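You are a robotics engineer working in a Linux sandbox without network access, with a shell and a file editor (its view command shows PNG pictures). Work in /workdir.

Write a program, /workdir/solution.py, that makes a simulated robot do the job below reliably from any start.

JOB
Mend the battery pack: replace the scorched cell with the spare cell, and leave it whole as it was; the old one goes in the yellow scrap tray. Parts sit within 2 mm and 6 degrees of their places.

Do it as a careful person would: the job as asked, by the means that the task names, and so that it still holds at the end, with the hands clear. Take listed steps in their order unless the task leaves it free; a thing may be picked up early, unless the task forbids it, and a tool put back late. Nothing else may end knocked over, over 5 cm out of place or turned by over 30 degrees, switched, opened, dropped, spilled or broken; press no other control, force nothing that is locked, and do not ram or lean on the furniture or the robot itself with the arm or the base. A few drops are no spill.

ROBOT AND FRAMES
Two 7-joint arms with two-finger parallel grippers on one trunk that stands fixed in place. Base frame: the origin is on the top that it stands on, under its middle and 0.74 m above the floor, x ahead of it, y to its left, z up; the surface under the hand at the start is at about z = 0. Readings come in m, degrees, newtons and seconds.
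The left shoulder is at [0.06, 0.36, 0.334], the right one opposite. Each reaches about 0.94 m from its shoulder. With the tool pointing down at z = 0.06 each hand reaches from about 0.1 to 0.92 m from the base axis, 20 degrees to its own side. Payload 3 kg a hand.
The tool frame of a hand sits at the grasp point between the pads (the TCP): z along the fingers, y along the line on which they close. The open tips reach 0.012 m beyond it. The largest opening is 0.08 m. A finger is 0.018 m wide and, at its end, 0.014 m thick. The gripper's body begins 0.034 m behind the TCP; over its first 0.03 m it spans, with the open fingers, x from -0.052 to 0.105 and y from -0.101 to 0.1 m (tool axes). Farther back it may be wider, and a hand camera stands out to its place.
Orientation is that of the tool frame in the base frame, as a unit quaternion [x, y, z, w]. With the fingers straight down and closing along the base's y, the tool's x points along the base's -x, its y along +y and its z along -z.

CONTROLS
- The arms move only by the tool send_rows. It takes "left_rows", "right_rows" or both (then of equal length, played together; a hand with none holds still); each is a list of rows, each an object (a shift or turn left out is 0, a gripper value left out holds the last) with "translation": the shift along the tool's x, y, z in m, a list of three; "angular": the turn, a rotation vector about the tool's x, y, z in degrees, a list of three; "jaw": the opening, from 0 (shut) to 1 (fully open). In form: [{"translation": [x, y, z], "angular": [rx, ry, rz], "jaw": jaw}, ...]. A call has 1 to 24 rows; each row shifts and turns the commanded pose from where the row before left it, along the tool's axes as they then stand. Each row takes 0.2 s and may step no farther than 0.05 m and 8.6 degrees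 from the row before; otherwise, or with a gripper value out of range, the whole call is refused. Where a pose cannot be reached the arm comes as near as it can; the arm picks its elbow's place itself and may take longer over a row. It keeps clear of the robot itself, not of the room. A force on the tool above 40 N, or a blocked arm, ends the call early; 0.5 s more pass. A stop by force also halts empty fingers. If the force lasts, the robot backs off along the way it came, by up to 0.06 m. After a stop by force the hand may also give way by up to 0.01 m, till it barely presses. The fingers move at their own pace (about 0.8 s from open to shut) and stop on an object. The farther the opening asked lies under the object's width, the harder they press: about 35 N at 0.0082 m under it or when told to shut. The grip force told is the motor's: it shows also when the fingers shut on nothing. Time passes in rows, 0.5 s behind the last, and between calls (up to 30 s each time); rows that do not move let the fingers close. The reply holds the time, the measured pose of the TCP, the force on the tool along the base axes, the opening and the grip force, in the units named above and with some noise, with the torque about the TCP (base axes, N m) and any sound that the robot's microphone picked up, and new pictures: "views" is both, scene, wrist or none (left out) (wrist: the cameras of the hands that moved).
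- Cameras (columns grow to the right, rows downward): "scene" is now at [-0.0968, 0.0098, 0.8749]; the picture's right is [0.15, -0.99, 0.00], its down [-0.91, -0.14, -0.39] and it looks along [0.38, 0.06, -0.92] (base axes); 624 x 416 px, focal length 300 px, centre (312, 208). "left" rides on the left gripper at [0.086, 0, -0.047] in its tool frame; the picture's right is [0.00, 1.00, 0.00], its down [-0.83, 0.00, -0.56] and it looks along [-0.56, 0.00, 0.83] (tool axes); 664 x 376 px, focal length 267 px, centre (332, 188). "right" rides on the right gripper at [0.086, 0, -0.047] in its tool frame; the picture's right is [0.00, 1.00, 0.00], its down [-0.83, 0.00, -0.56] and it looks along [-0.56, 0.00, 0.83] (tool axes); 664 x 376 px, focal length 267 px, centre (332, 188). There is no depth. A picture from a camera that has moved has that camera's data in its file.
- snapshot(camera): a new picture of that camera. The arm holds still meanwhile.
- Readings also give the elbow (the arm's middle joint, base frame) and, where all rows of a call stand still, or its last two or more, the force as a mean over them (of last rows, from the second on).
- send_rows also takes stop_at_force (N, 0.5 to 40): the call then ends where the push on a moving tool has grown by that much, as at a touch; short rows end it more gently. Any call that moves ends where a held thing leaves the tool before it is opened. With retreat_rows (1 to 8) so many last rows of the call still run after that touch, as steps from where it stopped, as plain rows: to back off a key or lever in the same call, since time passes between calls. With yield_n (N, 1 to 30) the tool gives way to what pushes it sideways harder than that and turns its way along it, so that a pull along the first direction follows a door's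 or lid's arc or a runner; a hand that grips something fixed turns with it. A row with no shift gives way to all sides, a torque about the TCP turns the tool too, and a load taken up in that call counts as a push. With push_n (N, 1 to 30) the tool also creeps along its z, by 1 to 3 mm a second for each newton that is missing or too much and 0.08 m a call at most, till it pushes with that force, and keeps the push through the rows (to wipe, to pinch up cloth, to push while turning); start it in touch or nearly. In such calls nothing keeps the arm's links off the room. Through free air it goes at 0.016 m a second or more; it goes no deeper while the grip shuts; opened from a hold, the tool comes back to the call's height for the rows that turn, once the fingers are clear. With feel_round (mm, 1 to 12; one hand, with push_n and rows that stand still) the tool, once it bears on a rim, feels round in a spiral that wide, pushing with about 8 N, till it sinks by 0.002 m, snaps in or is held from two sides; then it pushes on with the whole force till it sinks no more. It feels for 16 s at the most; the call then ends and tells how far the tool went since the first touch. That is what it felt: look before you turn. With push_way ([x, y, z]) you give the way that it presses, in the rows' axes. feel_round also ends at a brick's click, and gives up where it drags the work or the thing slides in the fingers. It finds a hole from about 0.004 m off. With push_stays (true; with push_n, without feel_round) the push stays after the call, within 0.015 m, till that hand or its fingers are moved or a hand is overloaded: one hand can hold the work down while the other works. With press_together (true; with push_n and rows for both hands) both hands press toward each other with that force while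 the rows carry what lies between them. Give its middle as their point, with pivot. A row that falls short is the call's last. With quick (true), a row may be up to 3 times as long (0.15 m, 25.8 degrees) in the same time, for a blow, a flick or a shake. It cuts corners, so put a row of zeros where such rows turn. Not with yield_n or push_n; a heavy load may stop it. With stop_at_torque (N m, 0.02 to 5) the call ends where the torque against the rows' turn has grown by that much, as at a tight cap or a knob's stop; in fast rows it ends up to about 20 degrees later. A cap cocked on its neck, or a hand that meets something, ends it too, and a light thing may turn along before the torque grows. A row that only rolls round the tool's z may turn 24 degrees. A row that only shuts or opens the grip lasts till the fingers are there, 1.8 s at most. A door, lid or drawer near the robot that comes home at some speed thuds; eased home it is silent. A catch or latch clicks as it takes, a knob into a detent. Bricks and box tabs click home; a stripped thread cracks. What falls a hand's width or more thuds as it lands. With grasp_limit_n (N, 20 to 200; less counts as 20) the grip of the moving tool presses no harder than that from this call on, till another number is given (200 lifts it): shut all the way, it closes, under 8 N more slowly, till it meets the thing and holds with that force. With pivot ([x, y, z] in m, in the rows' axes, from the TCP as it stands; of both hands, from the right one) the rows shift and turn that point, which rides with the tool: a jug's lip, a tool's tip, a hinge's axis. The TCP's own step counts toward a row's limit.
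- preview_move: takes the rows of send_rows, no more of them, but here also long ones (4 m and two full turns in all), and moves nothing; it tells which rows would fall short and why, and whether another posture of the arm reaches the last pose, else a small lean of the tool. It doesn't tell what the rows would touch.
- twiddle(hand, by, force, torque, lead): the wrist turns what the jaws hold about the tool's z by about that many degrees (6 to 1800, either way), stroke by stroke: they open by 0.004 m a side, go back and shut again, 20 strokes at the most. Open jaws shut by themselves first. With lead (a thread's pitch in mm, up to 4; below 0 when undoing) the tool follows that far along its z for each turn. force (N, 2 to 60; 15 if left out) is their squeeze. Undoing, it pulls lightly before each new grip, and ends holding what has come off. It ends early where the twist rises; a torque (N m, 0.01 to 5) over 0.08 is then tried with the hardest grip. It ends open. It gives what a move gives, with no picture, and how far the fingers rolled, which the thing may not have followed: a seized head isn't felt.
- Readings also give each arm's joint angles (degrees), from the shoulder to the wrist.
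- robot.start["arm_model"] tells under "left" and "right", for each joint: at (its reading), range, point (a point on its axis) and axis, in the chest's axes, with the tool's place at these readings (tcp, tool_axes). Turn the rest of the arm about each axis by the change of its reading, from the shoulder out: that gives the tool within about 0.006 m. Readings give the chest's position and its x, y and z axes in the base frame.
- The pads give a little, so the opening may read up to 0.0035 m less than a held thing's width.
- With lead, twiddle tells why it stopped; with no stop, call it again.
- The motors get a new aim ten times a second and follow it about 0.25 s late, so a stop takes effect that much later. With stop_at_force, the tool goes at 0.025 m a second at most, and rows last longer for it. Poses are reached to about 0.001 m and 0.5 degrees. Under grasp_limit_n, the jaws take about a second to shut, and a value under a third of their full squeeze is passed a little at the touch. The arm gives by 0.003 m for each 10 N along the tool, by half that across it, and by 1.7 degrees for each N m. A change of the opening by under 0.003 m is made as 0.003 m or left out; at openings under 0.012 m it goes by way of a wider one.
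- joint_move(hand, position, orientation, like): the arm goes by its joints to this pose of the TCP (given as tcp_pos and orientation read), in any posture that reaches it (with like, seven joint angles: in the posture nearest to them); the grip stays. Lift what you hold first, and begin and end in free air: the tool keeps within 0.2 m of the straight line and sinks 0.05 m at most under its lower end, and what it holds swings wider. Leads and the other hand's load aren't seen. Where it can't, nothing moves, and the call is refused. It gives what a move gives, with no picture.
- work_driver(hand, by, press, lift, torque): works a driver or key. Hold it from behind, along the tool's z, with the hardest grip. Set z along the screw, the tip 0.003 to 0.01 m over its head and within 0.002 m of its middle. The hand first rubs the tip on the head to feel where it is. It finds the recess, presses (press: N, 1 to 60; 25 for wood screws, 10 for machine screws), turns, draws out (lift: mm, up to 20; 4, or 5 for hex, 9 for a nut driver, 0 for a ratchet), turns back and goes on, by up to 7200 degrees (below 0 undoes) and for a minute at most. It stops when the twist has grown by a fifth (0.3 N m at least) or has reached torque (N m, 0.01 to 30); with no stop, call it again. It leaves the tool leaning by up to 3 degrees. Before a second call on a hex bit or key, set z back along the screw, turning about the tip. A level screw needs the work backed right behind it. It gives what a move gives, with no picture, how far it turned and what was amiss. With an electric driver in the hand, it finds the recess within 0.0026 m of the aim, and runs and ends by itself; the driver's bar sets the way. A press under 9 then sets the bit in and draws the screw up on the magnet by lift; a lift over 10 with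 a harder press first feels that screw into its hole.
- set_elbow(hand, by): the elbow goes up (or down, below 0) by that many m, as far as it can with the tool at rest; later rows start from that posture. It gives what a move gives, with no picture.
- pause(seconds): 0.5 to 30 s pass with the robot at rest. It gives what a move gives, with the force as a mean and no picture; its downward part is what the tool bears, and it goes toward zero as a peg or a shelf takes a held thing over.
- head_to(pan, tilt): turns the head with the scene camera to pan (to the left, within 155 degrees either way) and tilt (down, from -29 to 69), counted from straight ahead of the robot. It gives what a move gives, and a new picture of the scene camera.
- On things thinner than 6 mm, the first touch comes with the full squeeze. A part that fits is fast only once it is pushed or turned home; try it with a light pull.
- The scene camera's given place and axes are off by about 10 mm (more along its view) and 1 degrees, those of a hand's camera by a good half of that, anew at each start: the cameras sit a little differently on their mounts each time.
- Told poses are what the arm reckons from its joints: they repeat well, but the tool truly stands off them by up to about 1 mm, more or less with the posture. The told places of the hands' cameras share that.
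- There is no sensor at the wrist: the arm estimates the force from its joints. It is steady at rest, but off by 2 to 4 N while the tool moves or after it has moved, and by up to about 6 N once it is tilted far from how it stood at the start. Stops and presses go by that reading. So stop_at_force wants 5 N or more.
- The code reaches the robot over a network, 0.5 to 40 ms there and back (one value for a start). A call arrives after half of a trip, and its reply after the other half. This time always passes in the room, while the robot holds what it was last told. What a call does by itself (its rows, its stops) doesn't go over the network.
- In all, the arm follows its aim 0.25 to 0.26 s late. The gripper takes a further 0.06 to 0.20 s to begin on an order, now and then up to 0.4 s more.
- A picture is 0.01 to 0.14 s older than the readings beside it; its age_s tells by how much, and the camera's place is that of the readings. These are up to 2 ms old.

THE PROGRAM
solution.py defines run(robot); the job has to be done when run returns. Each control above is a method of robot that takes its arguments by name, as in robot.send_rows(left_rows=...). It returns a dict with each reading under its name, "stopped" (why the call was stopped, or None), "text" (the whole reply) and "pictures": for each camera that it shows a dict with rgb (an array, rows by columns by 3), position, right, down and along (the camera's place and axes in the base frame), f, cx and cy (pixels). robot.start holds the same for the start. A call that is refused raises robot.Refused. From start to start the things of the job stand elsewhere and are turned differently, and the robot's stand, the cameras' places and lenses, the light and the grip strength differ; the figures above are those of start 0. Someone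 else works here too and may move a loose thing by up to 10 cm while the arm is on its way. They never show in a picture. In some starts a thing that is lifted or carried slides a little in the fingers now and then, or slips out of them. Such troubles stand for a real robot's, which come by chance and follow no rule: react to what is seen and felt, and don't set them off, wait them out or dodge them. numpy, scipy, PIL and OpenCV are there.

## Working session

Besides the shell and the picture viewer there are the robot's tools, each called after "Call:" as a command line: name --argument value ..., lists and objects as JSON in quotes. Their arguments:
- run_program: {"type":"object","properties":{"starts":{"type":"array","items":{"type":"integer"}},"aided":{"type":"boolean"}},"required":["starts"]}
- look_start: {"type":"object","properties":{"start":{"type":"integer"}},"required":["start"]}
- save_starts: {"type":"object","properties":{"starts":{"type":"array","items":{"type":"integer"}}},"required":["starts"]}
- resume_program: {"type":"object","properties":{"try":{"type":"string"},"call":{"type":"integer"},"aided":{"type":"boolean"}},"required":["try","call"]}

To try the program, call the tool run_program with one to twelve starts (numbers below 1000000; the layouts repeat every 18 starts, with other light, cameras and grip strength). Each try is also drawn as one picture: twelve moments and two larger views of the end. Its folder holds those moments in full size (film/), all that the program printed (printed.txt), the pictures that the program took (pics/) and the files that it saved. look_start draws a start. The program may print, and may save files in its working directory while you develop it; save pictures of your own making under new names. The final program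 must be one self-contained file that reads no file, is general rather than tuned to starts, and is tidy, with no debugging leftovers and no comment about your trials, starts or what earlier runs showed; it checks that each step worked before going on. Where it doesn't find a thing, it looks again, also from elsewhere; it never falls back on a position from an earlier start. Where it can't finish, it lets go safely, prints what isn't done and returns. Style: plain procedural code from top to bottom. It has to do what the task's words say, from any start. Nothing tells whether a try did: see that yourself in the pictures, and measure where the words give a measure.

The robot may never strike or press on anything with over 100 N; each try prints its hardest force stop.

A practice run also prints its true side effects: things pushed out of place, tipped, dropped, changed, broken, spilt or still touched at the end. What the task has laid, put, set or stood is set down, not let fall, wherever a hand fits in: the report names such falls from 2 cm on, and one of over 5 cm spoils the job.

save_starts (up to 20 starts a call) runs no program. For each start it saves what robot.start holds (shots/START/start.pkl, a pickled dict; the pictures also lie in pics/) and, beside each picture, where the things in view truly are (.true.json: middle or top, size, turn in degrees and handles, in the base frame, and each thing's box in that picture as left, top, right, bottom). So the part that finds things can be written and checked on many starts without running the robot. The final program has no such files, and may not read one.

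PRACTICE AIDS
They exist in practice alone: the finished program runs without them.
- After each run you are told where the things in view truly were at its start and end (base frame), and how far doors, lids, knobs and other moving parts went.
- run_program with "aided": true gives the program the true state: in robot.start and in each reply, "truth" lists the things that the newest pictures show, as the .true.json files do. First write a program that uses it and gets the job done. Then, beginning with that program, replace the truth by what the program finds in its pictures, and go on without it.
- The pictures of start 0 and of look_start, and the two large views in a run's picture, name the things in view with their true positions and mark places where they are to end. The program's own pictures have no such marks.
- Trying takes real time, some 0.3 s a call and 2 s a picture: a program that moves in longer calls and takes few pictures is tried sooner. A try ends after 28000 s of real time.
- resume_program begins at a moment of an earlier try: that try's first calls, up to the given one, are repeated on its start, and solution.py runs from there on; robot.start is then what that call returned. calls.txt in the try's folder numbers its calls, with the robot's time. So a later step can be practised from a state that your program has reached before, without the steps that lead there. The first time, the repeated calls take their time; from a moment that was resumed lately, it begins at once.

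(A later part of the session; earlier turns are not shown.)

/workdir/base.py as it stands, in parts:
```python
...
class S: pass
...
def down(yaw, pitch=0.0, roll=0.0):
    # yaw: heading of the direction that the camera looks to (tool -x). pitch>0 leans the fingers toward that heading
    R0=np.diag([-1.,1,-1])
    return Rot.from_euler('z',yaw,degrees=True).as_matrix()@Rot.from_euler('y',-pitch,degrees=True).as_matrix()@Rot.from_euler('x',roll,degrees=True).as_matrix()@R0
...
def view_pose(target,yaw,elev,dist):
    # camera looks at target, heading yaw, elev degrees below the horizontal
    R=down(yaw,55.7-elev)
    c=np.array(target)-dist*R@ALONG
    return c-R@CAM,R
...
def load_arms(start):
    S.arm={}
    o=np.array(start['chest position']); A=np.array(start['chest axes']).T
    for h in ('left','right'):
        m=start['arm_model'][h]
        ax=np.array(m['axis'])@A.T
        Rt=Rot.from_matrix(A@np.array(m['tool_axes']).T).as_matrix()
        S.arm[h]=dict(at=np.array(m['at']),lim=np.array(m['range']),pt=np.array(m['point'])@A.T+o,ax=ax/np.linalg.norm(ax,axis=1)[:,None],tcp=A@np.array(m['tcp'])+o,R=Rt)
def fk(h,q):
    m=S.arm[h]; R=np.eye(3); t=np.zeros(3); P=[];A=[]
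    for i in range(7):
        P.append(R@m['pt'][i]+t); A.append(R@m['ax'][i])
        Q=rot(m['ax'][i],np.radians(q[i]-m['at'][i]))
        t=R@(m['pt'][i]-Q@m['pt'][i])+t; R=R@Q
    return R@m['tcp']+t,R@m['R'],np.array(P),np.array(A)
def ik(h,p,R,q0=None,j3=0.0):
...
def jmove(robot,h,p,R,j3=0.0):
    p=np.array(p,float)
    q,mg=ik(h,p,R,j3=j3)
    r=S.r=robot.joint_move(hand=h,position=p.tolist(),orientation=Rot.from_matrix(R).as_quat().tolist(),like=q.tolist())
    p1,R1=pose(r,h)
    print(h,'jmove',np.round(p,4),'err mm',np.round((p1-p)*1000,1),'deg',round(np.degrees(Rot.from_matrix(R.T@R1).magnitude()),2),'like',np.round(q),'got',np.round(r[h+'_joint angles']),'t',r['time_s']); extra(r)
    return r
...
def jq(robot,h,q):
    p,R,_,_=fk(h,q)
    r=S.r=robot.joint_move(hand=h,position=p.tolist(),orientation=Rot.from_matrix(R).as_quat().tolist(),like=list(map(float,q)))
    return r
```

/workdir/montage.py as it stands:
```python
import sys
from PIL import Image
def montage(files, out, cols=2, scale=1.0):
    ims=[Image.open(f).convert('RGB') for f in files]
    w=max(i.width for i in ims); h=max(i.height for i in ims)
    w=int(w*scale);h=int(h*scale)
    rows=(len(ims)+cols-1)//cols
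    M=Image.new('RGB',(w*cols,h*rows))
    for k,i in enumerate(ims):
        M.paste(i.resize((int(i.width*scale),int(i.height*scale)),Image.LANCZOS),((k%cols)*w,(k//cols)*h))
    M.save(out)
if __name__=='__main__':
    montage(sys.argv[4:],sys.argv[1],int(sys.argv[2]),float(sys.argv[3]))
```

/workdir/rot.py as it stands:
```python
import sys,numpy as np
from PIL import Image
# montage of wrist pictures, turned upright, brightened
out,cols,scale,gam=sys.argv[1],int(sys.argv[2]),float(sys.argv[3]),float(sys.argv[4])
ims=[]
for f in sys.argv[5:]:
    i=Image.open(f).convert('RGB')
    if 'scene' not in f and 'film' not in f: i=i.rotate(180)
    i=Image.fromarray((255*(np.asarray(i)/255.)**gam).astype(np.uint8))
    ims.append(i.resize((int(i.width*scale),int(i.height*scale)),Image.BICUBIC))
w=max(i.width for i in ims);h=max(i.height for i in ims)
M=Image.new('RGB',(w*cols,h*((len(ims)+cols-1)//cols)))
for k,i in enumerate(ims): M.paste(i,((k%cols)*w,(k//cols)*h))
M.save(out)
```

```bash
cd /workdir; cat > t2.py <<'E'
from base import *
import pickle,json
np.set_printoptions(suppress=True,linewidth=200,precision=3)
s=pickle.load(open('shots/13/start.pkl','rb')); load_arms(s)
D=json.load(open('runs/009_start13/coll.json'))+json.load(open('runs/009_start5/coll.json'))
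D.append(dict(ql=[61.9, 23.6, -13.2, 151.5, -48.7, -7.5, 46.1],qr=[48.2, 20.8, -2.5, 148.0, 60.2, 17.5, -139.6],msg=['x'],stopped=None))
for d in D:
    pl,Rl,Pl,Al=fk('left',d['ql']); pr,Rr,Pr,Ar=fk('right',d['qr'])
    print('guard' if d['msg'] else '     ','hit' if d['stopped'] else '   ', 'axis dist at 0,.04,.07,.1,.15,.21,.27',np.array([np.linalg.norm(pl-Rl[:,2]*t-pr+Rr[:,2]*t) for t in (0,.04,.07,.1,.15,.207,.27)]),'camL',round((pr-pl)@Rl[:,0]/np.linalg.norm(pr-pl)),'camR',round((pl-pr)@Rr[:,0]/np.linalg.norm(pr-pl)),'W',round(np.linalg.norm(Pl[4]-Pr[4]),3),'E',round(np.linalg.norm(Pl[3]-Pr[3]),3))
E
python3 t2.py; ls runs/009_start5/film; python3 montage.py v/a.png 3 1 runs/009_start5/pics/*scene.png runs/009_start5/film/0[1-7]*
```

```text
      hit axis dist at 0,.04,.07,.1,.15,.21,.27 [0.069 0.095 0.115 0.134 0.167 0.204 0.245] camL -1 camR -1 W 0.303 E 0.644
      hit axis dist at 0,.04,.07,.1,.15,.21,.27 [0.078 0.097 0.11  0.124 0.148 0.174 0.204] camL -1 camR -1 W 0.286 E 0.543
guard hit axis dist at 0,.04,.07,.1,.15,.21,.27 [0.088 0.101 0.111 0.12  0.136 0.154 0.174] camL -1 camR -1 W 0.262 E 0.593
guard     axis dist at 0,.04,.07,.1,.15,.21,.27 [0.109 0.107 0.105 0.103 0.1   0.096 0.092] camL -1 camR -1 W 0.228 E 0.585
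guard     axis dist at 0,.04,.07,.1,.15,.21,.27 [0.099 0.103 0.105 0.108 0.112 0.118 0.123] camL -1 camR -1 W 0.262 E 0.674
guard     axis dist at 0,.04,.07,.1,.15,.21,.27 [0.105 0.105 0.104 0.104 0.104 0.103 0.102] camL -1 camR -1 W 0.235 E 0.599
      hit axis dist at 0,.04,.07,.1,.15,.21,.27 [0.082 0.099 0.112 0.125 0.147 0.172 0.2  ] camL -1 camR -1 W 0.326 E 0.735
      hit axis dist at 0,.04,.07,.1,.15,.21,.27 [0.085 0.099 0.11  0.121 0.139 0.159 0.182] camL -1 camR -1 W 0.268 E 0.566
      hit axis dist at 0,.04,.07,.1,.15,.21,.27 [0.081 0.098 0.11  0.123 0.145 0.169 0.196] camL -1 camR -1 W 0.256 E 0.561
guard     axis dist at 0,.04,.07,.1,.15,.21,.27 [0.101 0.104 0.106 0.108 0.111 0.115 0.119] camL -1 camR -1 W 0.255 E 0.64
      hit axis dist at 0,.04,.07,.1,.15,.21,.27 [0.081 0.098 0.111 0.124 0.146 0.17  0.198] camL -1 camR -1 W 0.279 E 0.669
      hit axis dist at 0,.04,.07,.1,.15,.21,.27 [0.151 0.158 0.164 0.17  0.179 0.19  0.202] camL -1 camR 1 W 0.334 E 0.77
guard hit axis dist at 0,.04,.07,.1,.15,.21,.27 [0.086 0.1   0.11  0.12  0.137 0.156 0.177] camL -1 camR -1 W 0.282 E 0.599
guard     axis dist at 0,.04,.07,.1,.15,.21,.27 [0.104 0.104 0.104 0.104 0.104 0.104 0.104] camL -1 camR -1 W 0.261 E 0.666
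guard     axis dist at 0,.04,.07,.1,.15,.21,.27 [0.108 0.106 0.104 0.103 0.101 0.098 0.095] camL -1 camR -1 W 0.242 E 0.598
      hit axis dist at 0,.04,.07,.1,.15,.21,.27 [0.099 0.127 0.148 0.168 0.203 0.242 0.286] camL 1 camR -1 W 0.333 E 0.664
      hit axis dist at 0,.04,.07,.1,.15,.21,.27 [0.08  0.099 0.113 0.127 0.15  0.177 0.206] camL -1 camR -1 W 0.34 E 0.823
      hit axis dist at 0,.04,.07,.1,.15,.21,.27 [0.08  0.099 0.113 0.127 0.151 0.178 0.207] camL -1 camR -1 W 0.28 E 0.636
guard hit axis dist at 0,.04,.07,.1,.15,.21,.27 [0.086 0.1   0.111 0.121 0.139 0.159 0.182] camL -1 camR -1 W 0.302 E 0.717
      hit axis dist at 0,.04,.07,.1,.15,.21,.27 [0.072 0.095 0.113 0.131 0.161 0.195 0.233] camL -1 camR -1 W 0.309 E 0.658
guard     axis dist at 0,.04,.07,.1,.15,.21,.27 [0.123 0.14  0.153 0.166 0.187 0.212 0.239] camL -1 camR -1 W 0.24 E 0.414
00_0s.png
01_17s.png
02_30s.png
03_50s.png
04_72s.png
05_87s.png
06_108s.png
07_120s.png
08_146s.png
09_172s.png
10_193s.png
11_222s.png
```

View /workdir/v/a.png

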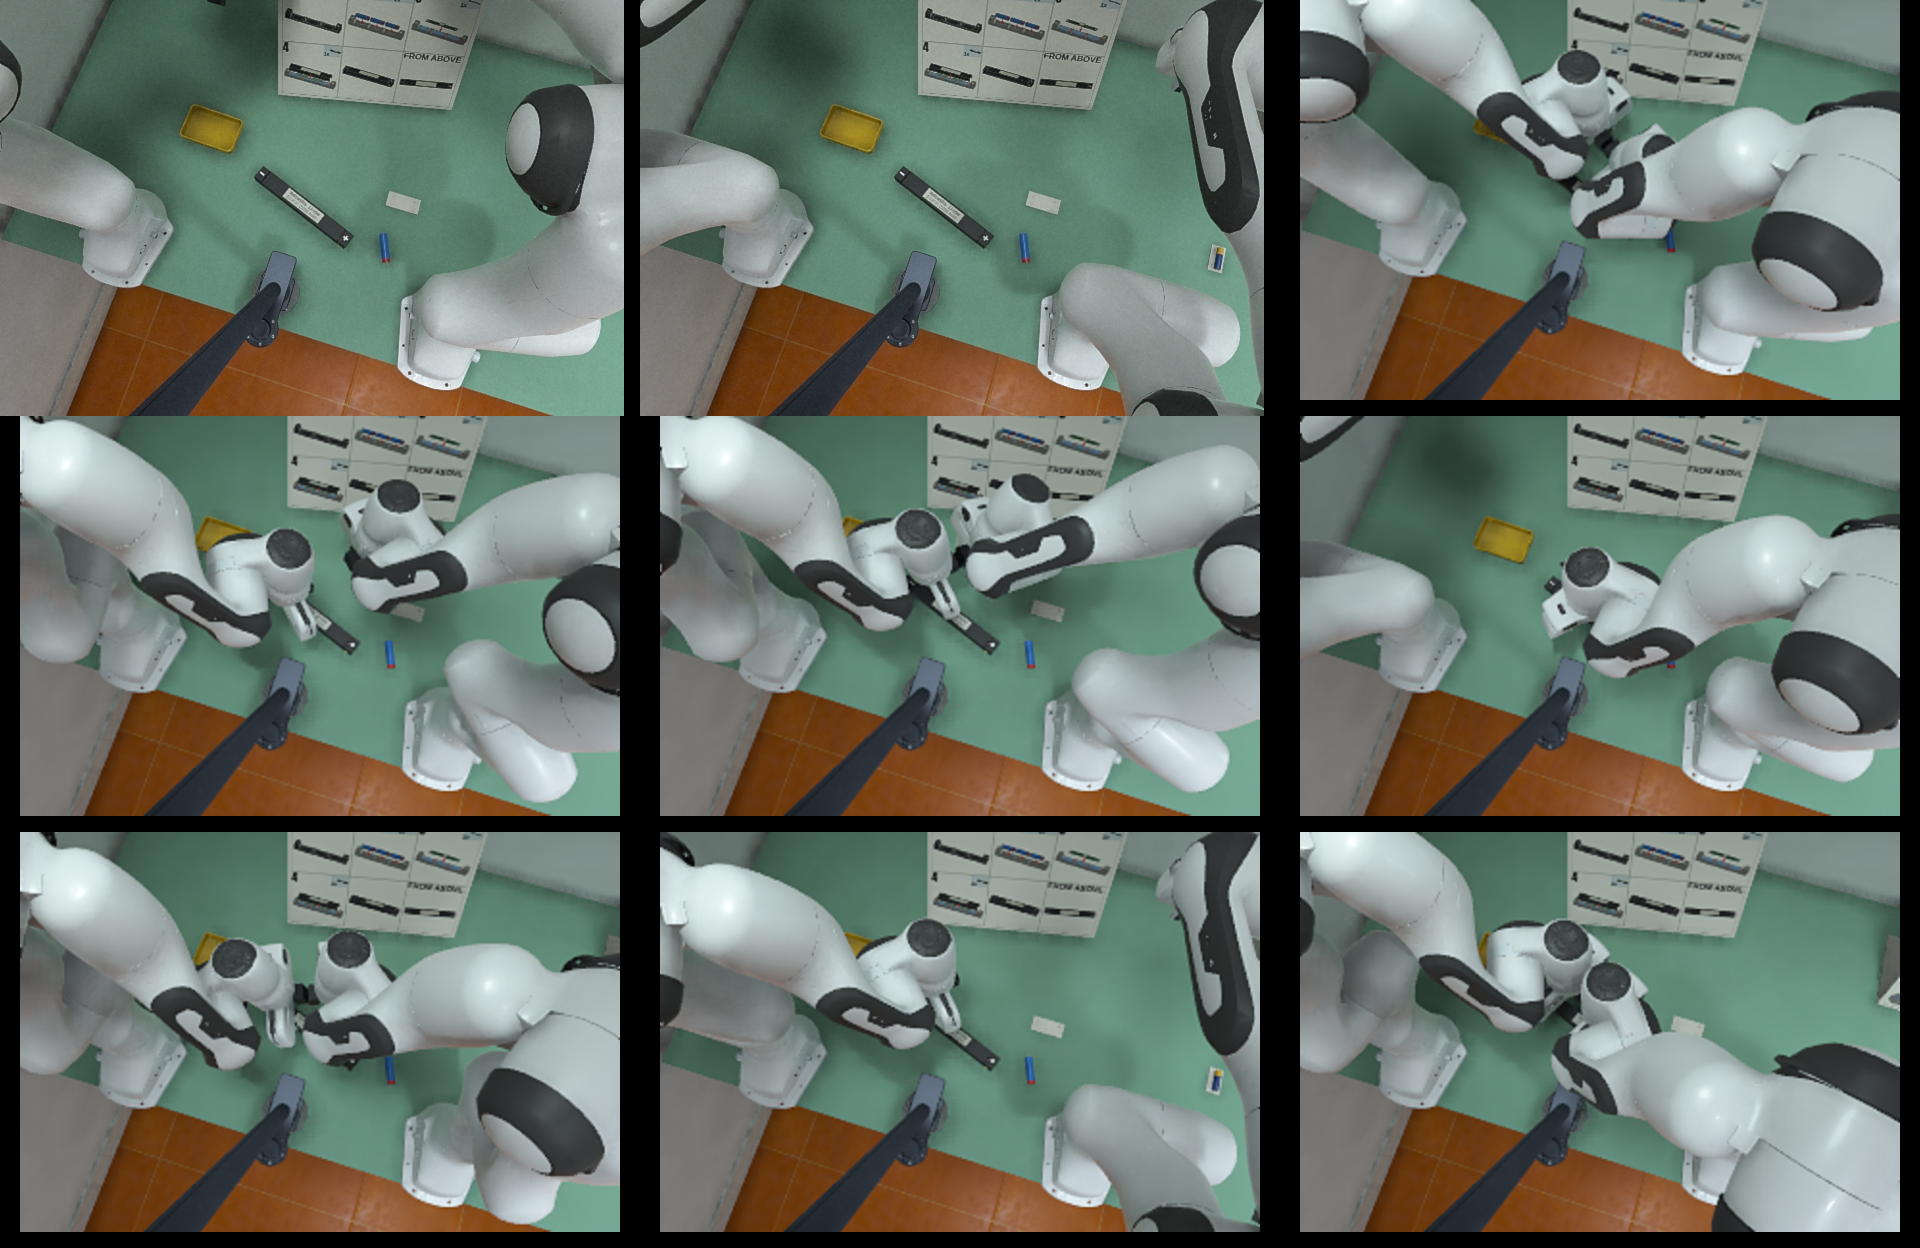

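```bash
cd /workdir; cat > main.py <<'E'
def run(robot):
    S.r=robot.start; load_arms(robot.start)
    park={h:ik(h,np.array([0.40,s*0.36,0.40]),down(0))[0] for h,s in (('left',1),('right',-1))}
    for h in park: jq(robot,h,park[h])
    for pan,tilt in ((0,69),(60,50),(-60,50),(0,30),(140,40)):
        robot.head_to(pan=pan,tilt=tilt)
    h='right'
    for tgt,yaw,el,d in (([0,0,0.15],180,25,0.5),([0,0,0.2],150,15,0.5),([0,0,0.1],180,40,0.5),([0.06,0.36,0.1],135,30,0.55),([0.0,0.0,0.1],100,35,0.4)):
        p,R=view_pose(tgt,yaw,el,d)
        try:
            jmove(robot,h,p,R); robot.snapshot(camera=h); robot.head_to(pan=0,tilt=69) if False else None
        except robot.Refused as e: print(e)
    jq(robot,h,park[h])
    p,R=view_pose([0.5,0.0,0.1],90,20,0.55); jmove(robot,h,p,R); robot.snapshot(camera=h)
E
cat base.py main.py > solution.py
```

```text
(no output)
```

Call:
run_program --starts '[13]' --aided true

```text
start 13: the program crashed; ended at 4 s after 3 calls; force stops 0; side effects: none; picture: runs/010_start13/film.png
truly, at the start (base frame, m): battery pack shell middle [0.201, 0.1, 0.016], turned -102.0 degrees; spare cell middle [0.181, -0.101, 0.009], turned 155.0 degrees; pack cover middle [0.201, 0.1, 0.02], turned -102.0 degrees; scrap top [0.382, 0.089, 0.004], turned 146.0 degrees; leaflet middle [0.616, 0.066, 0.133], turned -92.0 degrees; yellow scrap tray middle [0.382, 0.089, 0.013], turned 146.0 degrees; spare cell rest middle [0.278, -0.115, 0.003], turned -90.0 degrees
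truly, at the end (base frame, m): battery pack shell middle [0.201, 0.1, 0.016], turned -102.0 degrees; spare cell middle [0.181, -0.101, 0.009], turned 155.0 degrees; pack cover middle [0.201, 0.1, 0.02], turned -102.0 degrees; scrap top [0.382, 0.089, 0.004], turned 146.0 degrees; cell rest middle [0.268, -0.52, 0.003], turned -90.0 degrees
Traceback (most recent call last):
  File "solution.py", line 126, in run
    robot.head_to(pan=pan,tilt=tilt)
    ~~~~~~~~~~~~~^^^^^^^^^^^^^^^^^^^
Refused: no such method
```

```bash
cd /workdir; D=$(ls -d runs/* | tail -1); ls $D/pics/*.png; python3 rot.py v/a.png 3 1 0.8 $(ls $D/pics/*.png | tail -n +4)
```

```text
runs/010_start13/pics/000_left.png
runs/010_start13/pics/000_right.png
runs/010_start13/pics/000_scene.pngTraceback (most recent call last):
  File "/workdir/rot.py", line 11, in <module>
    w=max(i.width for i in ims);h=max(i.height for i in ims)
ValueError: max() iterable argument is empty
```

View /workdir/v/a.png

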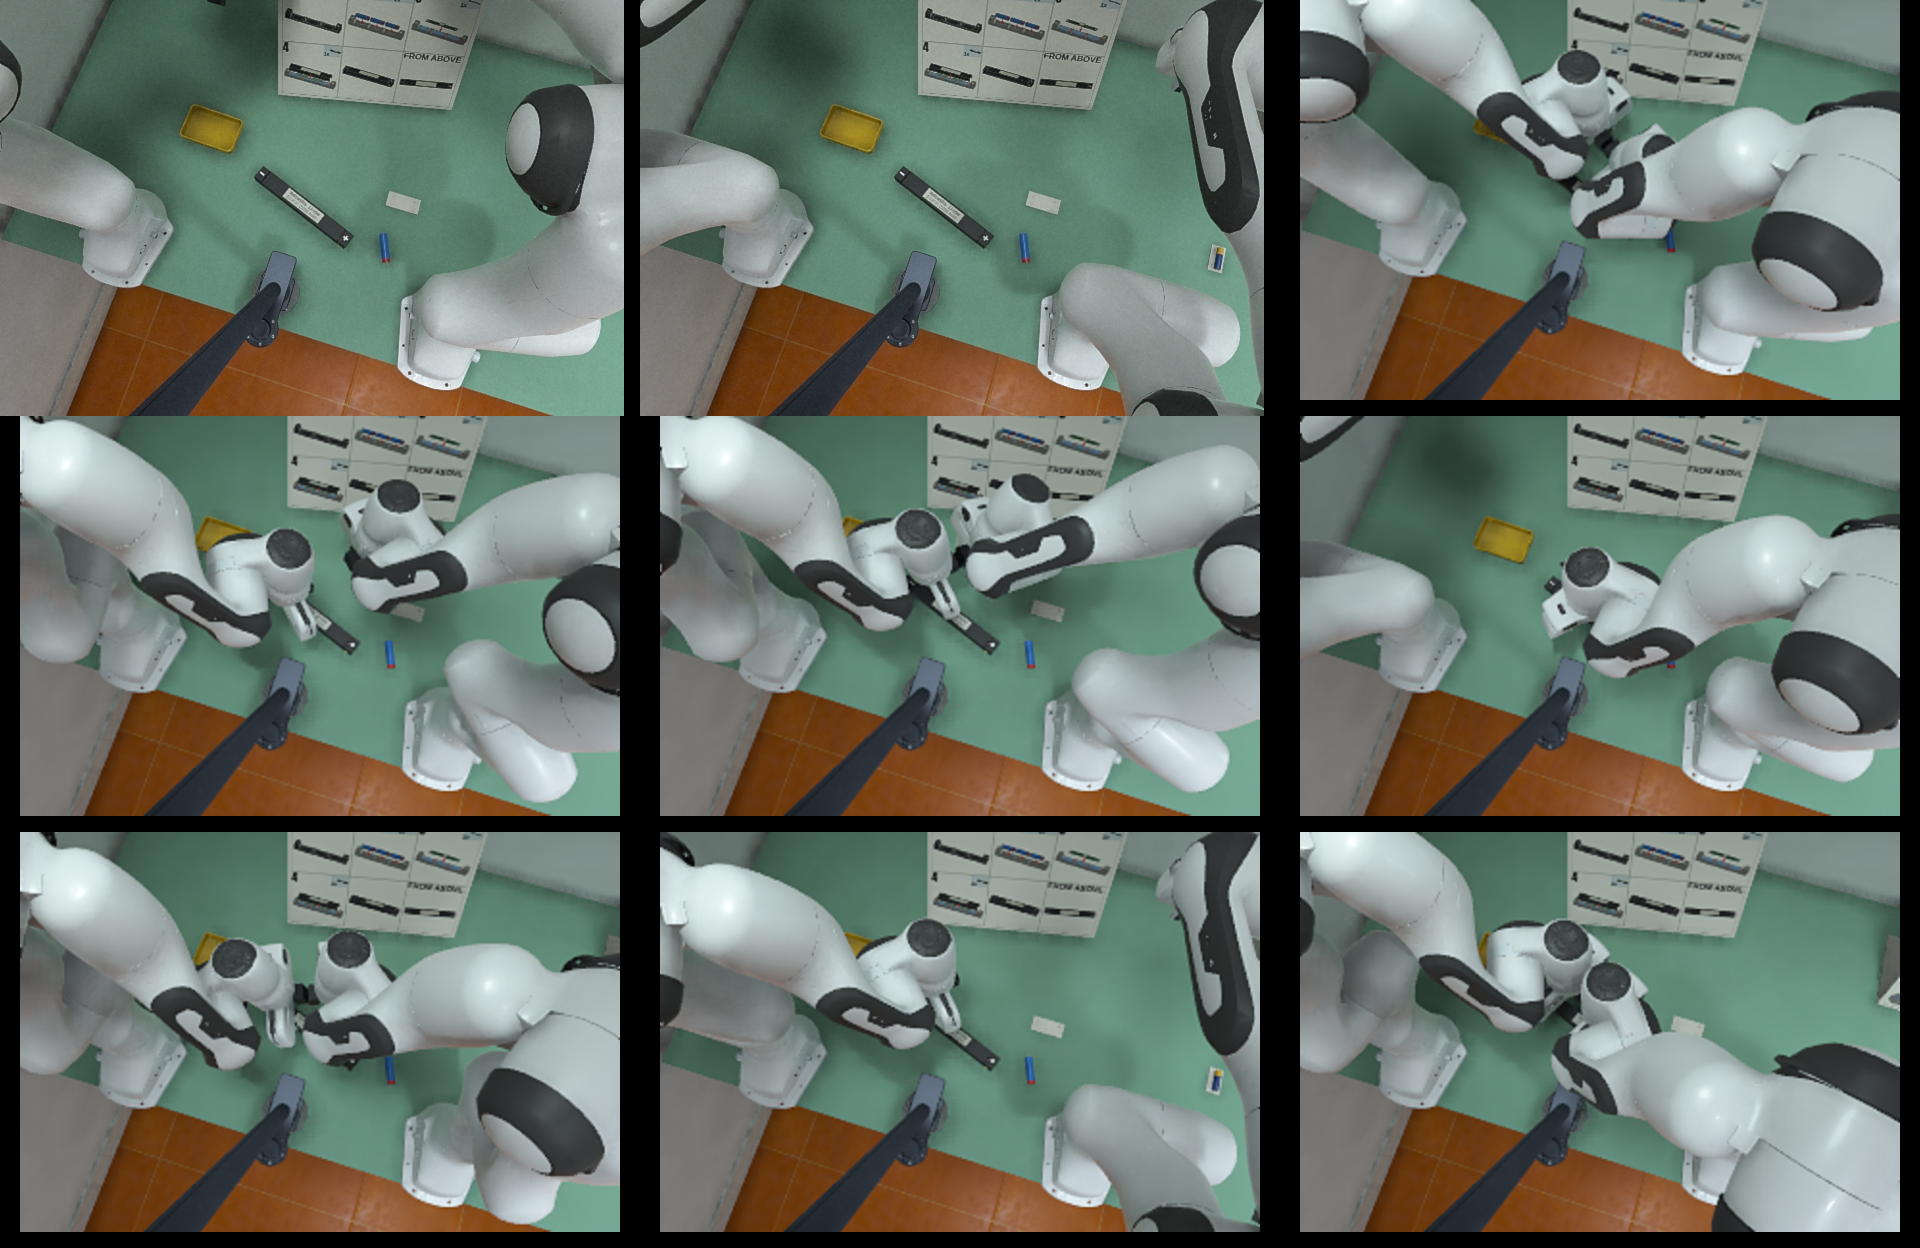

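```bash
cd /workdir; python3 - <<'E'
import pickle,numpy as np
s0=pickle.load(open(f'shots/0/start.pkl','rb'))
for i in range(18):
    s=pickle.load(open(f'shots/{i}/start.pkl','rb'))
    p=s['pictures']
    print(i,s.get('head pan, tilt'),set(s0)^set(s),[ (k,p[k]['rgb'].shape[:2],p[k]['f'],p[k]['cx'],p[k]['cy']) for k in p], p['scene']['along'])
print(p['left'].keys())
E
```

```text
0 [8.8, 67.1] set() [('scene', (416, 624), 300.0, 312.0, 208.0), ('right', (376, 664), 267.2, 332.0, 188.0), ('left', (376, 664), 267.2, 332.0, 188.0)] [ 0.3846  0.06   -0.9211]
1 None {'head pan, tilt'} [('scene', (416, 624), 449.7, 312.0, 208.0), ('right', (376, 664), 267.2, 332.0, 188.0), ('left', (376, 664), 267.2, 332.0, 188.0)] [ 0.3093  0.0127 -0.9509]
2 None {'head pan, tilt'} [('scene', (416, 624), 372.0, 312.0, 208.0), ('right', (376, 664), 267.2, 332.0, 188.0), ('left', (376, 664), 267.2, 332.0, 188.0)] [ 0.2948  0.1291 -0.9468]
3 None {'head pan, tilt'} [('scene', (416, 624), 381.0, 312.0, 208.0), ('right', (376, 664), 267.2, 332.0, 188.0), ('left', (376, 664), 267.2, 332.0, 188.0)] [ 0.1601 -0.0998 -0.982 ]
4 None {'head pan, tilt'} [('scene', (416, 624), 506.2, 312.0, 208.0), ('right', (376, 664), 267.2, 332.0, 188.0), ('left', (376, 664), 267.2, 332.0, 188.0)] [ 0.1824  0.0082 -0.9832]
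5 None {'head pan, tilt'} [('scene', (416, 624), 461.7, 312.0, 208.0), ('right', (376, 664), 267.2, 332.0, 188.0), ('left', (376, 664), 267.2, 332.0, 188.0)] [ 0.2113  0.0679 -0.9751]
6 None {'head pan, tilt'} [('scene', (416, 624), 571.5, 312.0, 208.0), ('right', (376, 664), 267.2, 332.0, 188.0), ('left', (376, 664), 267.2, 332.0, 188.0)] [ 0.3161 -0.1042 -0.943 ]
7 None {'head pan, tilt'} [('scene', (416, 624), 469.8, 312.0, 208.0), ('right', (376, 664), 267.2, 332.0, 188.0), ('left', (376, 664), 267.2, 332.0, 188.0)] [ 0.1496 -0.0598 -0.9869]
8 None {'head pan, tilt'} [('scene', (416, 624), 443.8, 312.0, 208.0), ('right', (376, 664), 267.2, 332.0, 188.0), ('left', (376, 664), 267.2, 332.0, 188.0)] [ 0.1578 -0.0639 -0.9854]
9 None {'head pan, tilt'} [('scene', (416, 624), 571.5, 312.0, 208.0), ('right', (376, 664), 267.2, 332.0, 188.0), ('left', (376, 664), 267.2, 332.0, 188.0)] [ 0.2685 -0.1079 -0.9572]
10 None {'head pan, tilt'} [('scene', (416, 624), 367.6, 312.0, 208.0), ('right', (376, 664), 267.2, 332.0, 188.0), ('left', (376, 664), 267.2, 332.0, 188.0)] [ 0.3542  0.0984 -0.93  ]
11 None {'head pan, tilt'} [('scene', (416, 624), 505.2, 312.0, 208.0), ('right', (376, 664), 267.2, 332.0, 188.0), ('left', (376, 664), 267.2, 332.0, 188.0)] [ 0.4831  0.506  -0.7145]
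12 None {'head pan, tilt'} [('scene', (416, 624), 493.8, 312.0, 208.0), ('right', (376, 664), 267.2, 332.0, 188.0), ('left', (376, 664), 267.2, 332.0, 188.0)] [ 0.3643 -0.1625 -0.917 ]
13 None {'head pan, tilt'} [('scene', (416, 624), 463.1, 312.0, 208.0), ('right', (376, 664), 267.2, 332.0, 188.0), ('left', (376, 664), 267.2, 332.0, 188.0)] [ 0.1518 -0.035  -0.9878]
14 None {'head pan, tilt'} [('scene', (416, 624), 364.1, 312.0, 208.0), ('right', (376, 664), 267.2, 332.0, 188.0), ('left', (376, 664), 267.2, 332.0, 188.0)] [ 0.2963  0.1441 -0.9442]
15 None {'head pan, tilt'} [('scene', (416, 624), 398.5, 312.0, 208.0), ('right', (376, 664), 267.2, 332.0, 188.0), ('left', (376, 664), 267.2, 332.0, 188.0)] [ 0.2453 -0.2821 -0.9275]
16 [6.7, 68.1] set() [('scene', (416, 624), 235.3, 312.0, 208.0), ('right', (376, 664), 267.2, 332.0, 188.0), ('left', (376, 664), 267.2, 332.0, 188.0)] [ 0.3709  0.0435 -0.9276]
17 None {'head pan, tilt'} [('scene', (416, 624), 510.9, 312.0, 208.0), ('right', (376, 664), 267.2, 332.0, 188.0), ('left', (376, 664), 267.2, 332.0, 188.0)] [ 0.3459 -0.0473 -0.9371]
dict_keys(['position', 'right', 'down', 'along', 'f', 'cx', 'cy', 'age_s', 'rgb'])
```

```bash
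cd /workdir; python3 - <<'E'
s=open('main.py').read()
s=s.replace("""    for pan,tilt in ((0,69),(60,50),(-60,50),(0,30),(140,40)):
        robot.head_to(pan=pan,tilt=tilt)
""","").replace("; robot.head_to(pan=0,tilt=69) if False else None","")
open('main.py','w').write(s)
E
cat base.py main.py > solution.py
```

```text
(no output)
```

Call:
run_program --starts '[13]' --aided true

```text
start 13: the program ran to its end; ended at 20 s after 14 calls; force stops 0; side effects: none; picture: runs/011_start13/film.png
truly, at the start (base frame, m): battery pack shell middle [0.201, 0.1, 0.016], turned -102.0 degrees; spare cell middle [0.181, -0.101, 0.009], turned 155.0 degrees; pack cover middle [0.201, 0.1, 0.02], turned -102.0 degrees; scrap top [0.382, 0.089, 0.004], turned 146.0 degrees; leaflet middle [0.616, 0.066, 0.133], turned -92.0 degrees; yellow scrap tray middle [0.382, 0.089, 0.013], turned 146.0 degrees; spare cell rest middle [0.278, -0.115, 0.003], turned -90.0 degrees
truly, at the end (base frame, m): battery pack shell middle [0.201, 0.1, 0.016], turned -102.0 degrees; spare cell middle [0.181, -0.101, 0.009], turned 155.0 degrees; pack cover middle [0.201, 0.1, 0.02], turned -102.0 degrees; scrap top [0.382, 0.089, 0.004], turned 146.0 degrees; wheel holder middle [0.318, -0.595, 0.005], turned -90.0 degrees; cell rest middle [0.268, -0.52, 0.003], turned -90.0 degrees; leaflet middle [0.567, -0.75, 0.133], turned -90.0 degrees
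right jmove [ 0.3551 -0.      0.3649] err mm [-0.4  0.  -0.5] deg 0.24 like [  42.   -2.    0.  115.   20.   91. -142.] got [  38.   -2.    4.  115.   20.   91. -142.] t 7.9
right jmove [ 0.3352 -0.1935  0.35  ] err mm [-0.  -0.3 -0.1] deg 0.24 like [  14.  -23.    0.  141.   27.   94. -142.] got [  15.  -23.   -1.  141.   27.   94. -142.] t 9.5
right jmove [ 0.2874 -0.      0.3995] err mm [0.2 0.4 0. ] deg 0.18 like [  52.  -18.    0.  127.   12.   81. -131.] got [  52.  -18.    1.  127.   12.   81. -131.] t 11.3
right jmove [0.3275 0.0925 0.37  ] err mm [0.2 0.1 0.1] deg 0.14 like [ 52.  -7.   0. 123.  29.  63. -96.] got [ 49.  -7.   3. 123.  29.  64. -96.] t 12.9
it found no way there; nothing moved
right jmove [ 0.5    -0.4195  0.3002] err mm [-0.1 -0.4 -0.3] deg 0.14 like [ -20.   -8.    0.  134.   35.   72. -127.] got [ -18.   -8.   -2.  134.   35.   72. -127.] t 19.6
```

```bash
cd /workdir; D=$(ls -d runs/* | tail -1); ls $D/pics/*.png; python3 rot.py v/a.png 2 1.4 0.8 $(ls $D/pics/*.png | tail -n +4)
```

```text
runs/011_start13/pics/000_left.png
runs/011_start13/pics/000_right.png
runs/011_start13/pics/000_scene.png
runs/011_start13/pics/005_right.png
runs/011_start13/pics/007_right.png
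runs/011_start13/pics/009_right.png
runs/011_start13/pics/011_right.png
runs/011_start13/pics/017_right.png
```

View /workdir/v/a.png

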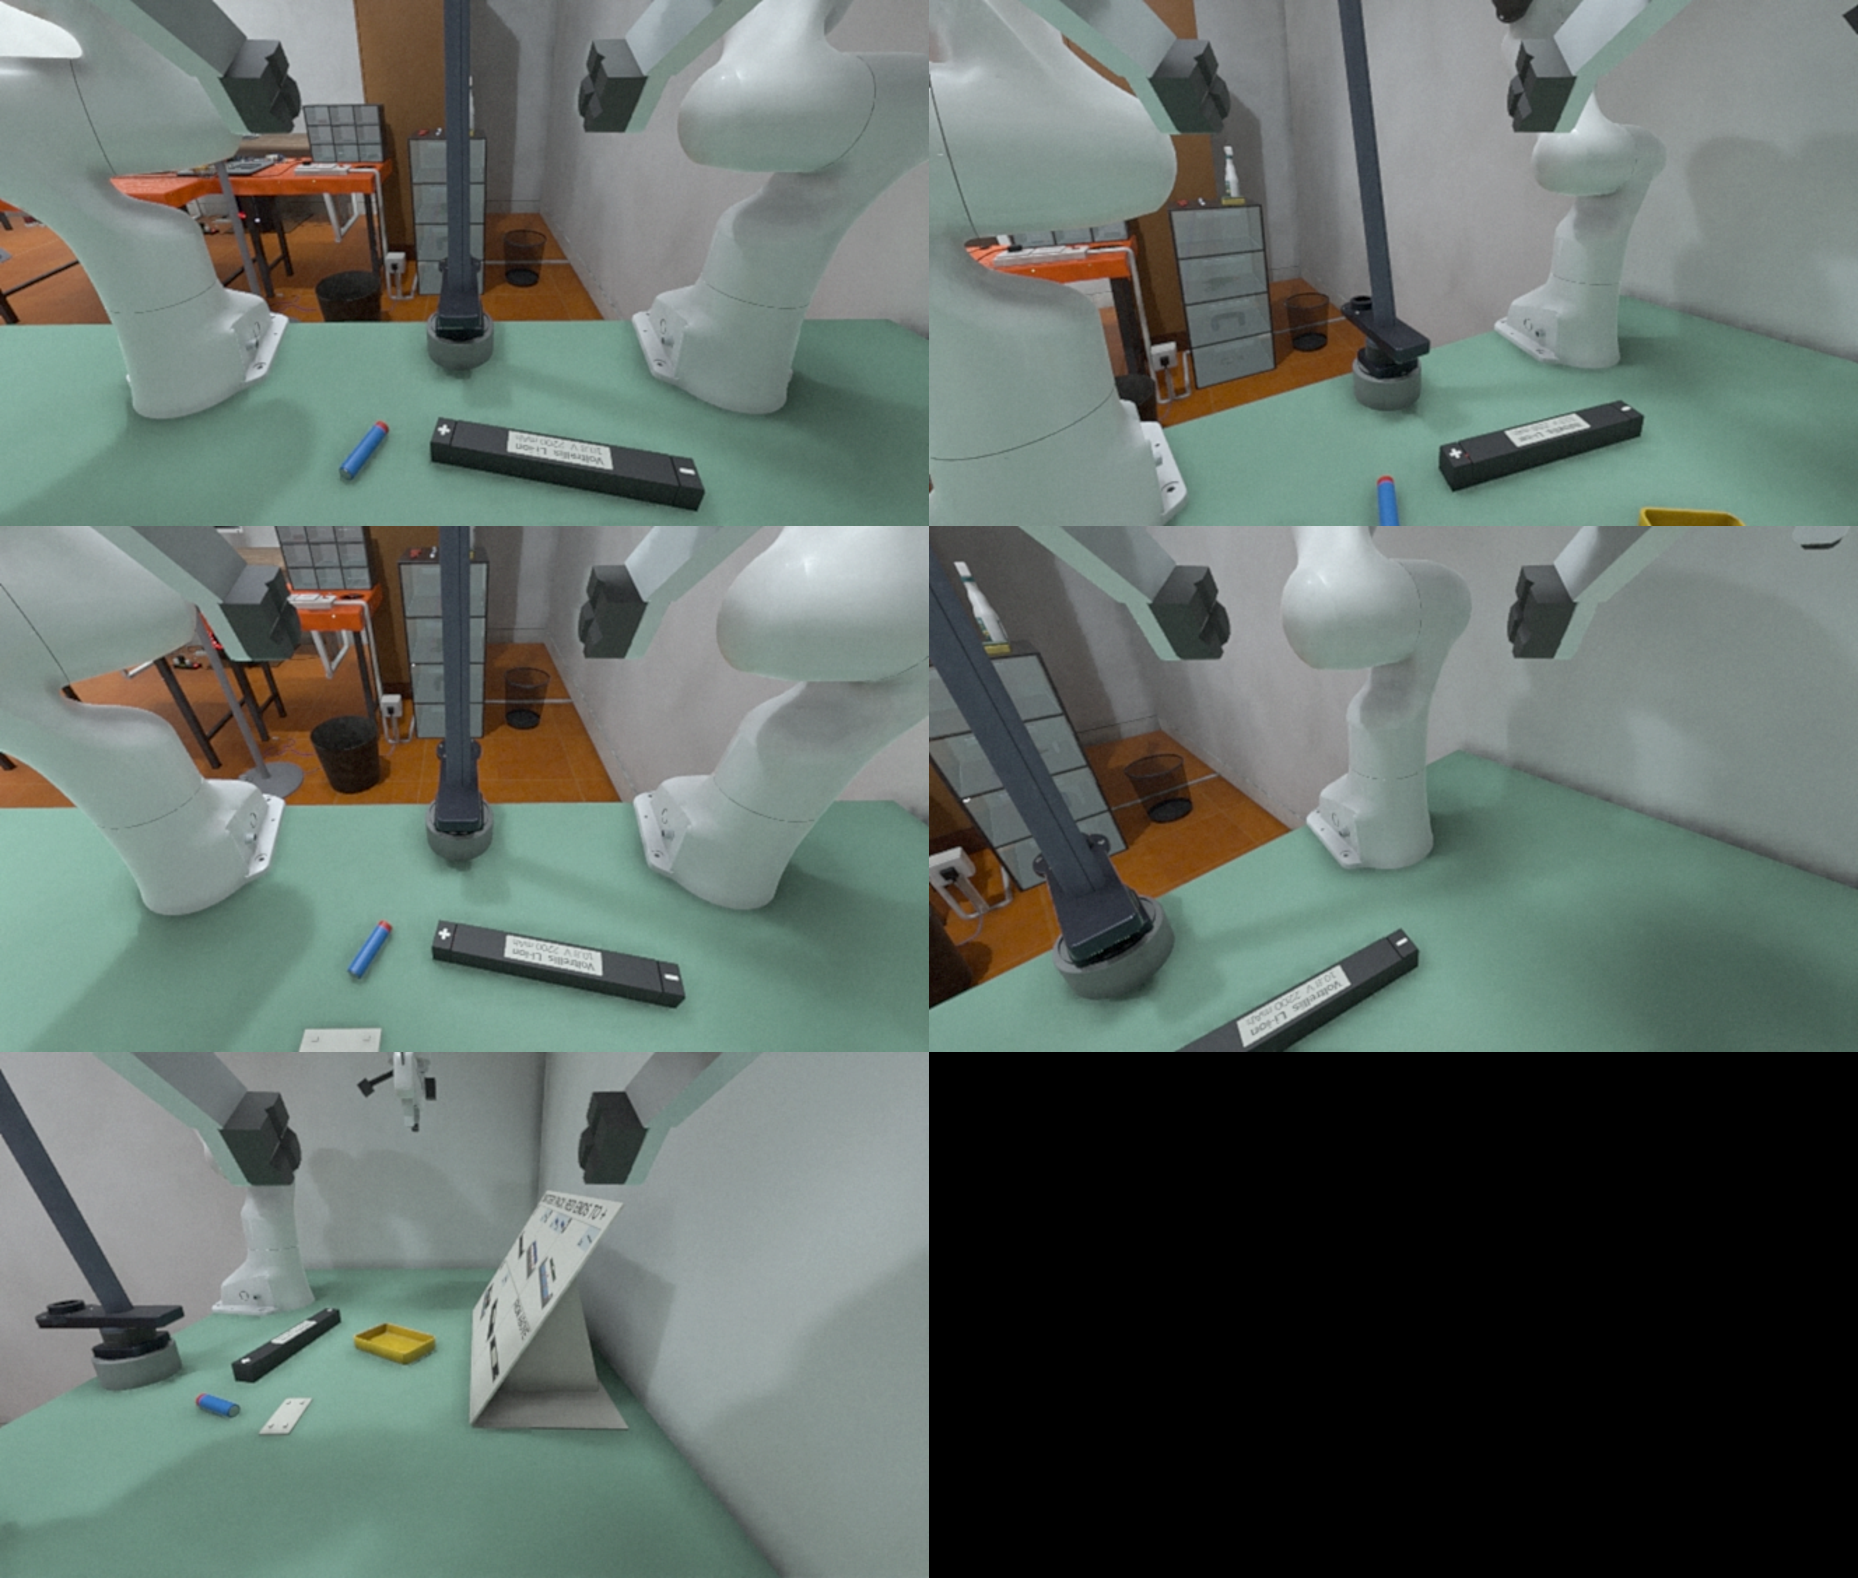

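```bash
cd /workdir; cat > tri.py <<'E'
import json,numpy as np
np.set_printoptions(suppress=True,precision=4)
def ray(f,x,y,k,cols=2,sc=1.4,W=929,H=526):
    c=json.load(open(f)); x=(x-(k%cols)*W)/sc; y=(y-(k//cols)*H)/sc
    x=664-x; y=376-y
    d=np.array(c['along'])+np.array(c['right'])*(x-c['cx'])/c['f']+np.array(c['down'])*(y-c['cy'])/c['f']
    return np.array(c['position']),d/np.linalg.norm(d)
def onz(r,z=0): return r[0]+r[1]*(z-r[0][2])/r[1][2]
def ony(r,y=0): return r[0]+r[1]*(y-r[0][1])/r[1][1]
def onx(r,y=0): return r[0]+r[1]*(y-r[0][0])/r[1][0]
def tri(*rs):
    A=sum(np.eye(3)-np.outer(d,d) for p,d in rs); b=sum((np.eye(3)-np.outer(d,d))@p for p,d in rs)
    return np.linalg.solve(A,b)
if __name__=='__main__':
    F=['runs/011_start13/pics/%03d_right.json'%i for i in (5,7,9,11,17)]
    R=lambda k,x,y: ray(F[k],x,y,k)
    print('plate front top',ony(R(4,183,1308),0),ony(R(4,183,1318),0),'pole',ony(R(4,115,1305)),ony(R(4,0,1090)),ony(R(4,132,1305)))
    print('plate corners',tri(R(0,437,320),R(2,437,823),R(3,1075,950)),tri(R(0,483,320),R(2,483,823),R(3,1143,917)))
    print('foot',onz(R(0,460,370)),onz(R(2,460,862)),ony(R(4,181,1350)))
    print('left wall',onz(R(3,1465,752)),onz(R(3,1850,888)),onz(R(4,400,1268)))
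    print('far wall',onz(R(4,785,1575)),onz(R(4,640,1400)))
    print('back edge',onz(R(0,400,322)))
    print('left base',onz(R(0,750,412)),onz(R(0,660,380)),onz(R(0,633,318)),onz(R(0,797,385)))
    print('leaflet',onz(R(4,472,1423)),onz(R(4,628,1428)),ony(R(4,623,1203),-0.145))
    for n,(x,y) in dict(tip=(415,1130),cam=(358,1085),camlo=(366,1095),camtop=(366,1077),box0=(437,1100),box1=(437,1078),body0=(395,1095),body1=(425,1095)).items(): print(n,ony(R(4,x,y),0.36)-[0.4,0.36,0.4])
E
python3 tri.py
```

```text
plate front top [0.0872 0.     0.1114] [0.0831 0.     0.0958] pole [-0.0107  0.      0.1161] [-0.0614  0.      0.3894] [0.0141 0.     0.1161]
plate corners [ 0.0597 -0.0302  0.0972] [0.0637 0.0245 0.0999]
foot [ 0.0389 -0.0078  0.    ] [ 0.0437 -0.0065 -0.    ] [0.0666 0.     0.0439]
left wall [-0.0651  0.7256  0.    ] [0.5716 0.7297 0.    ] [0.2747 0.7492 0.    ]
far wall [ 0.7456 -0.3136  0.    ] [ 0.7406 -0.0703  0.    ]
back edge [-0.0809 -0.1114  0.    ]
left base [0.1155 0.3479 0.    ] [0.0599 0.2641 0.    ] [-0.0907  0.2885  0.    ] [0.07   0.4417 0.    ]
leaflet [ 0.5074 -0.1218  0.    ] [ 0.6987 -0.1322  0.    ] [ 0.6495 -0.145   0.2658]
tip [-0.0064  0.     -0.015 ]
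cam [-0.1186  0.      0.0679]
camlo [-0.104  0.     0.05 ]
camtop [-0.101   0.      0.0819]
box0 [0.0416 0.     0.0407]
box1 [0.0426 0.     0.0799]
body0 [-0.0444  0.      0.0499]
body1 [0.0172 0.     0.0498]
```

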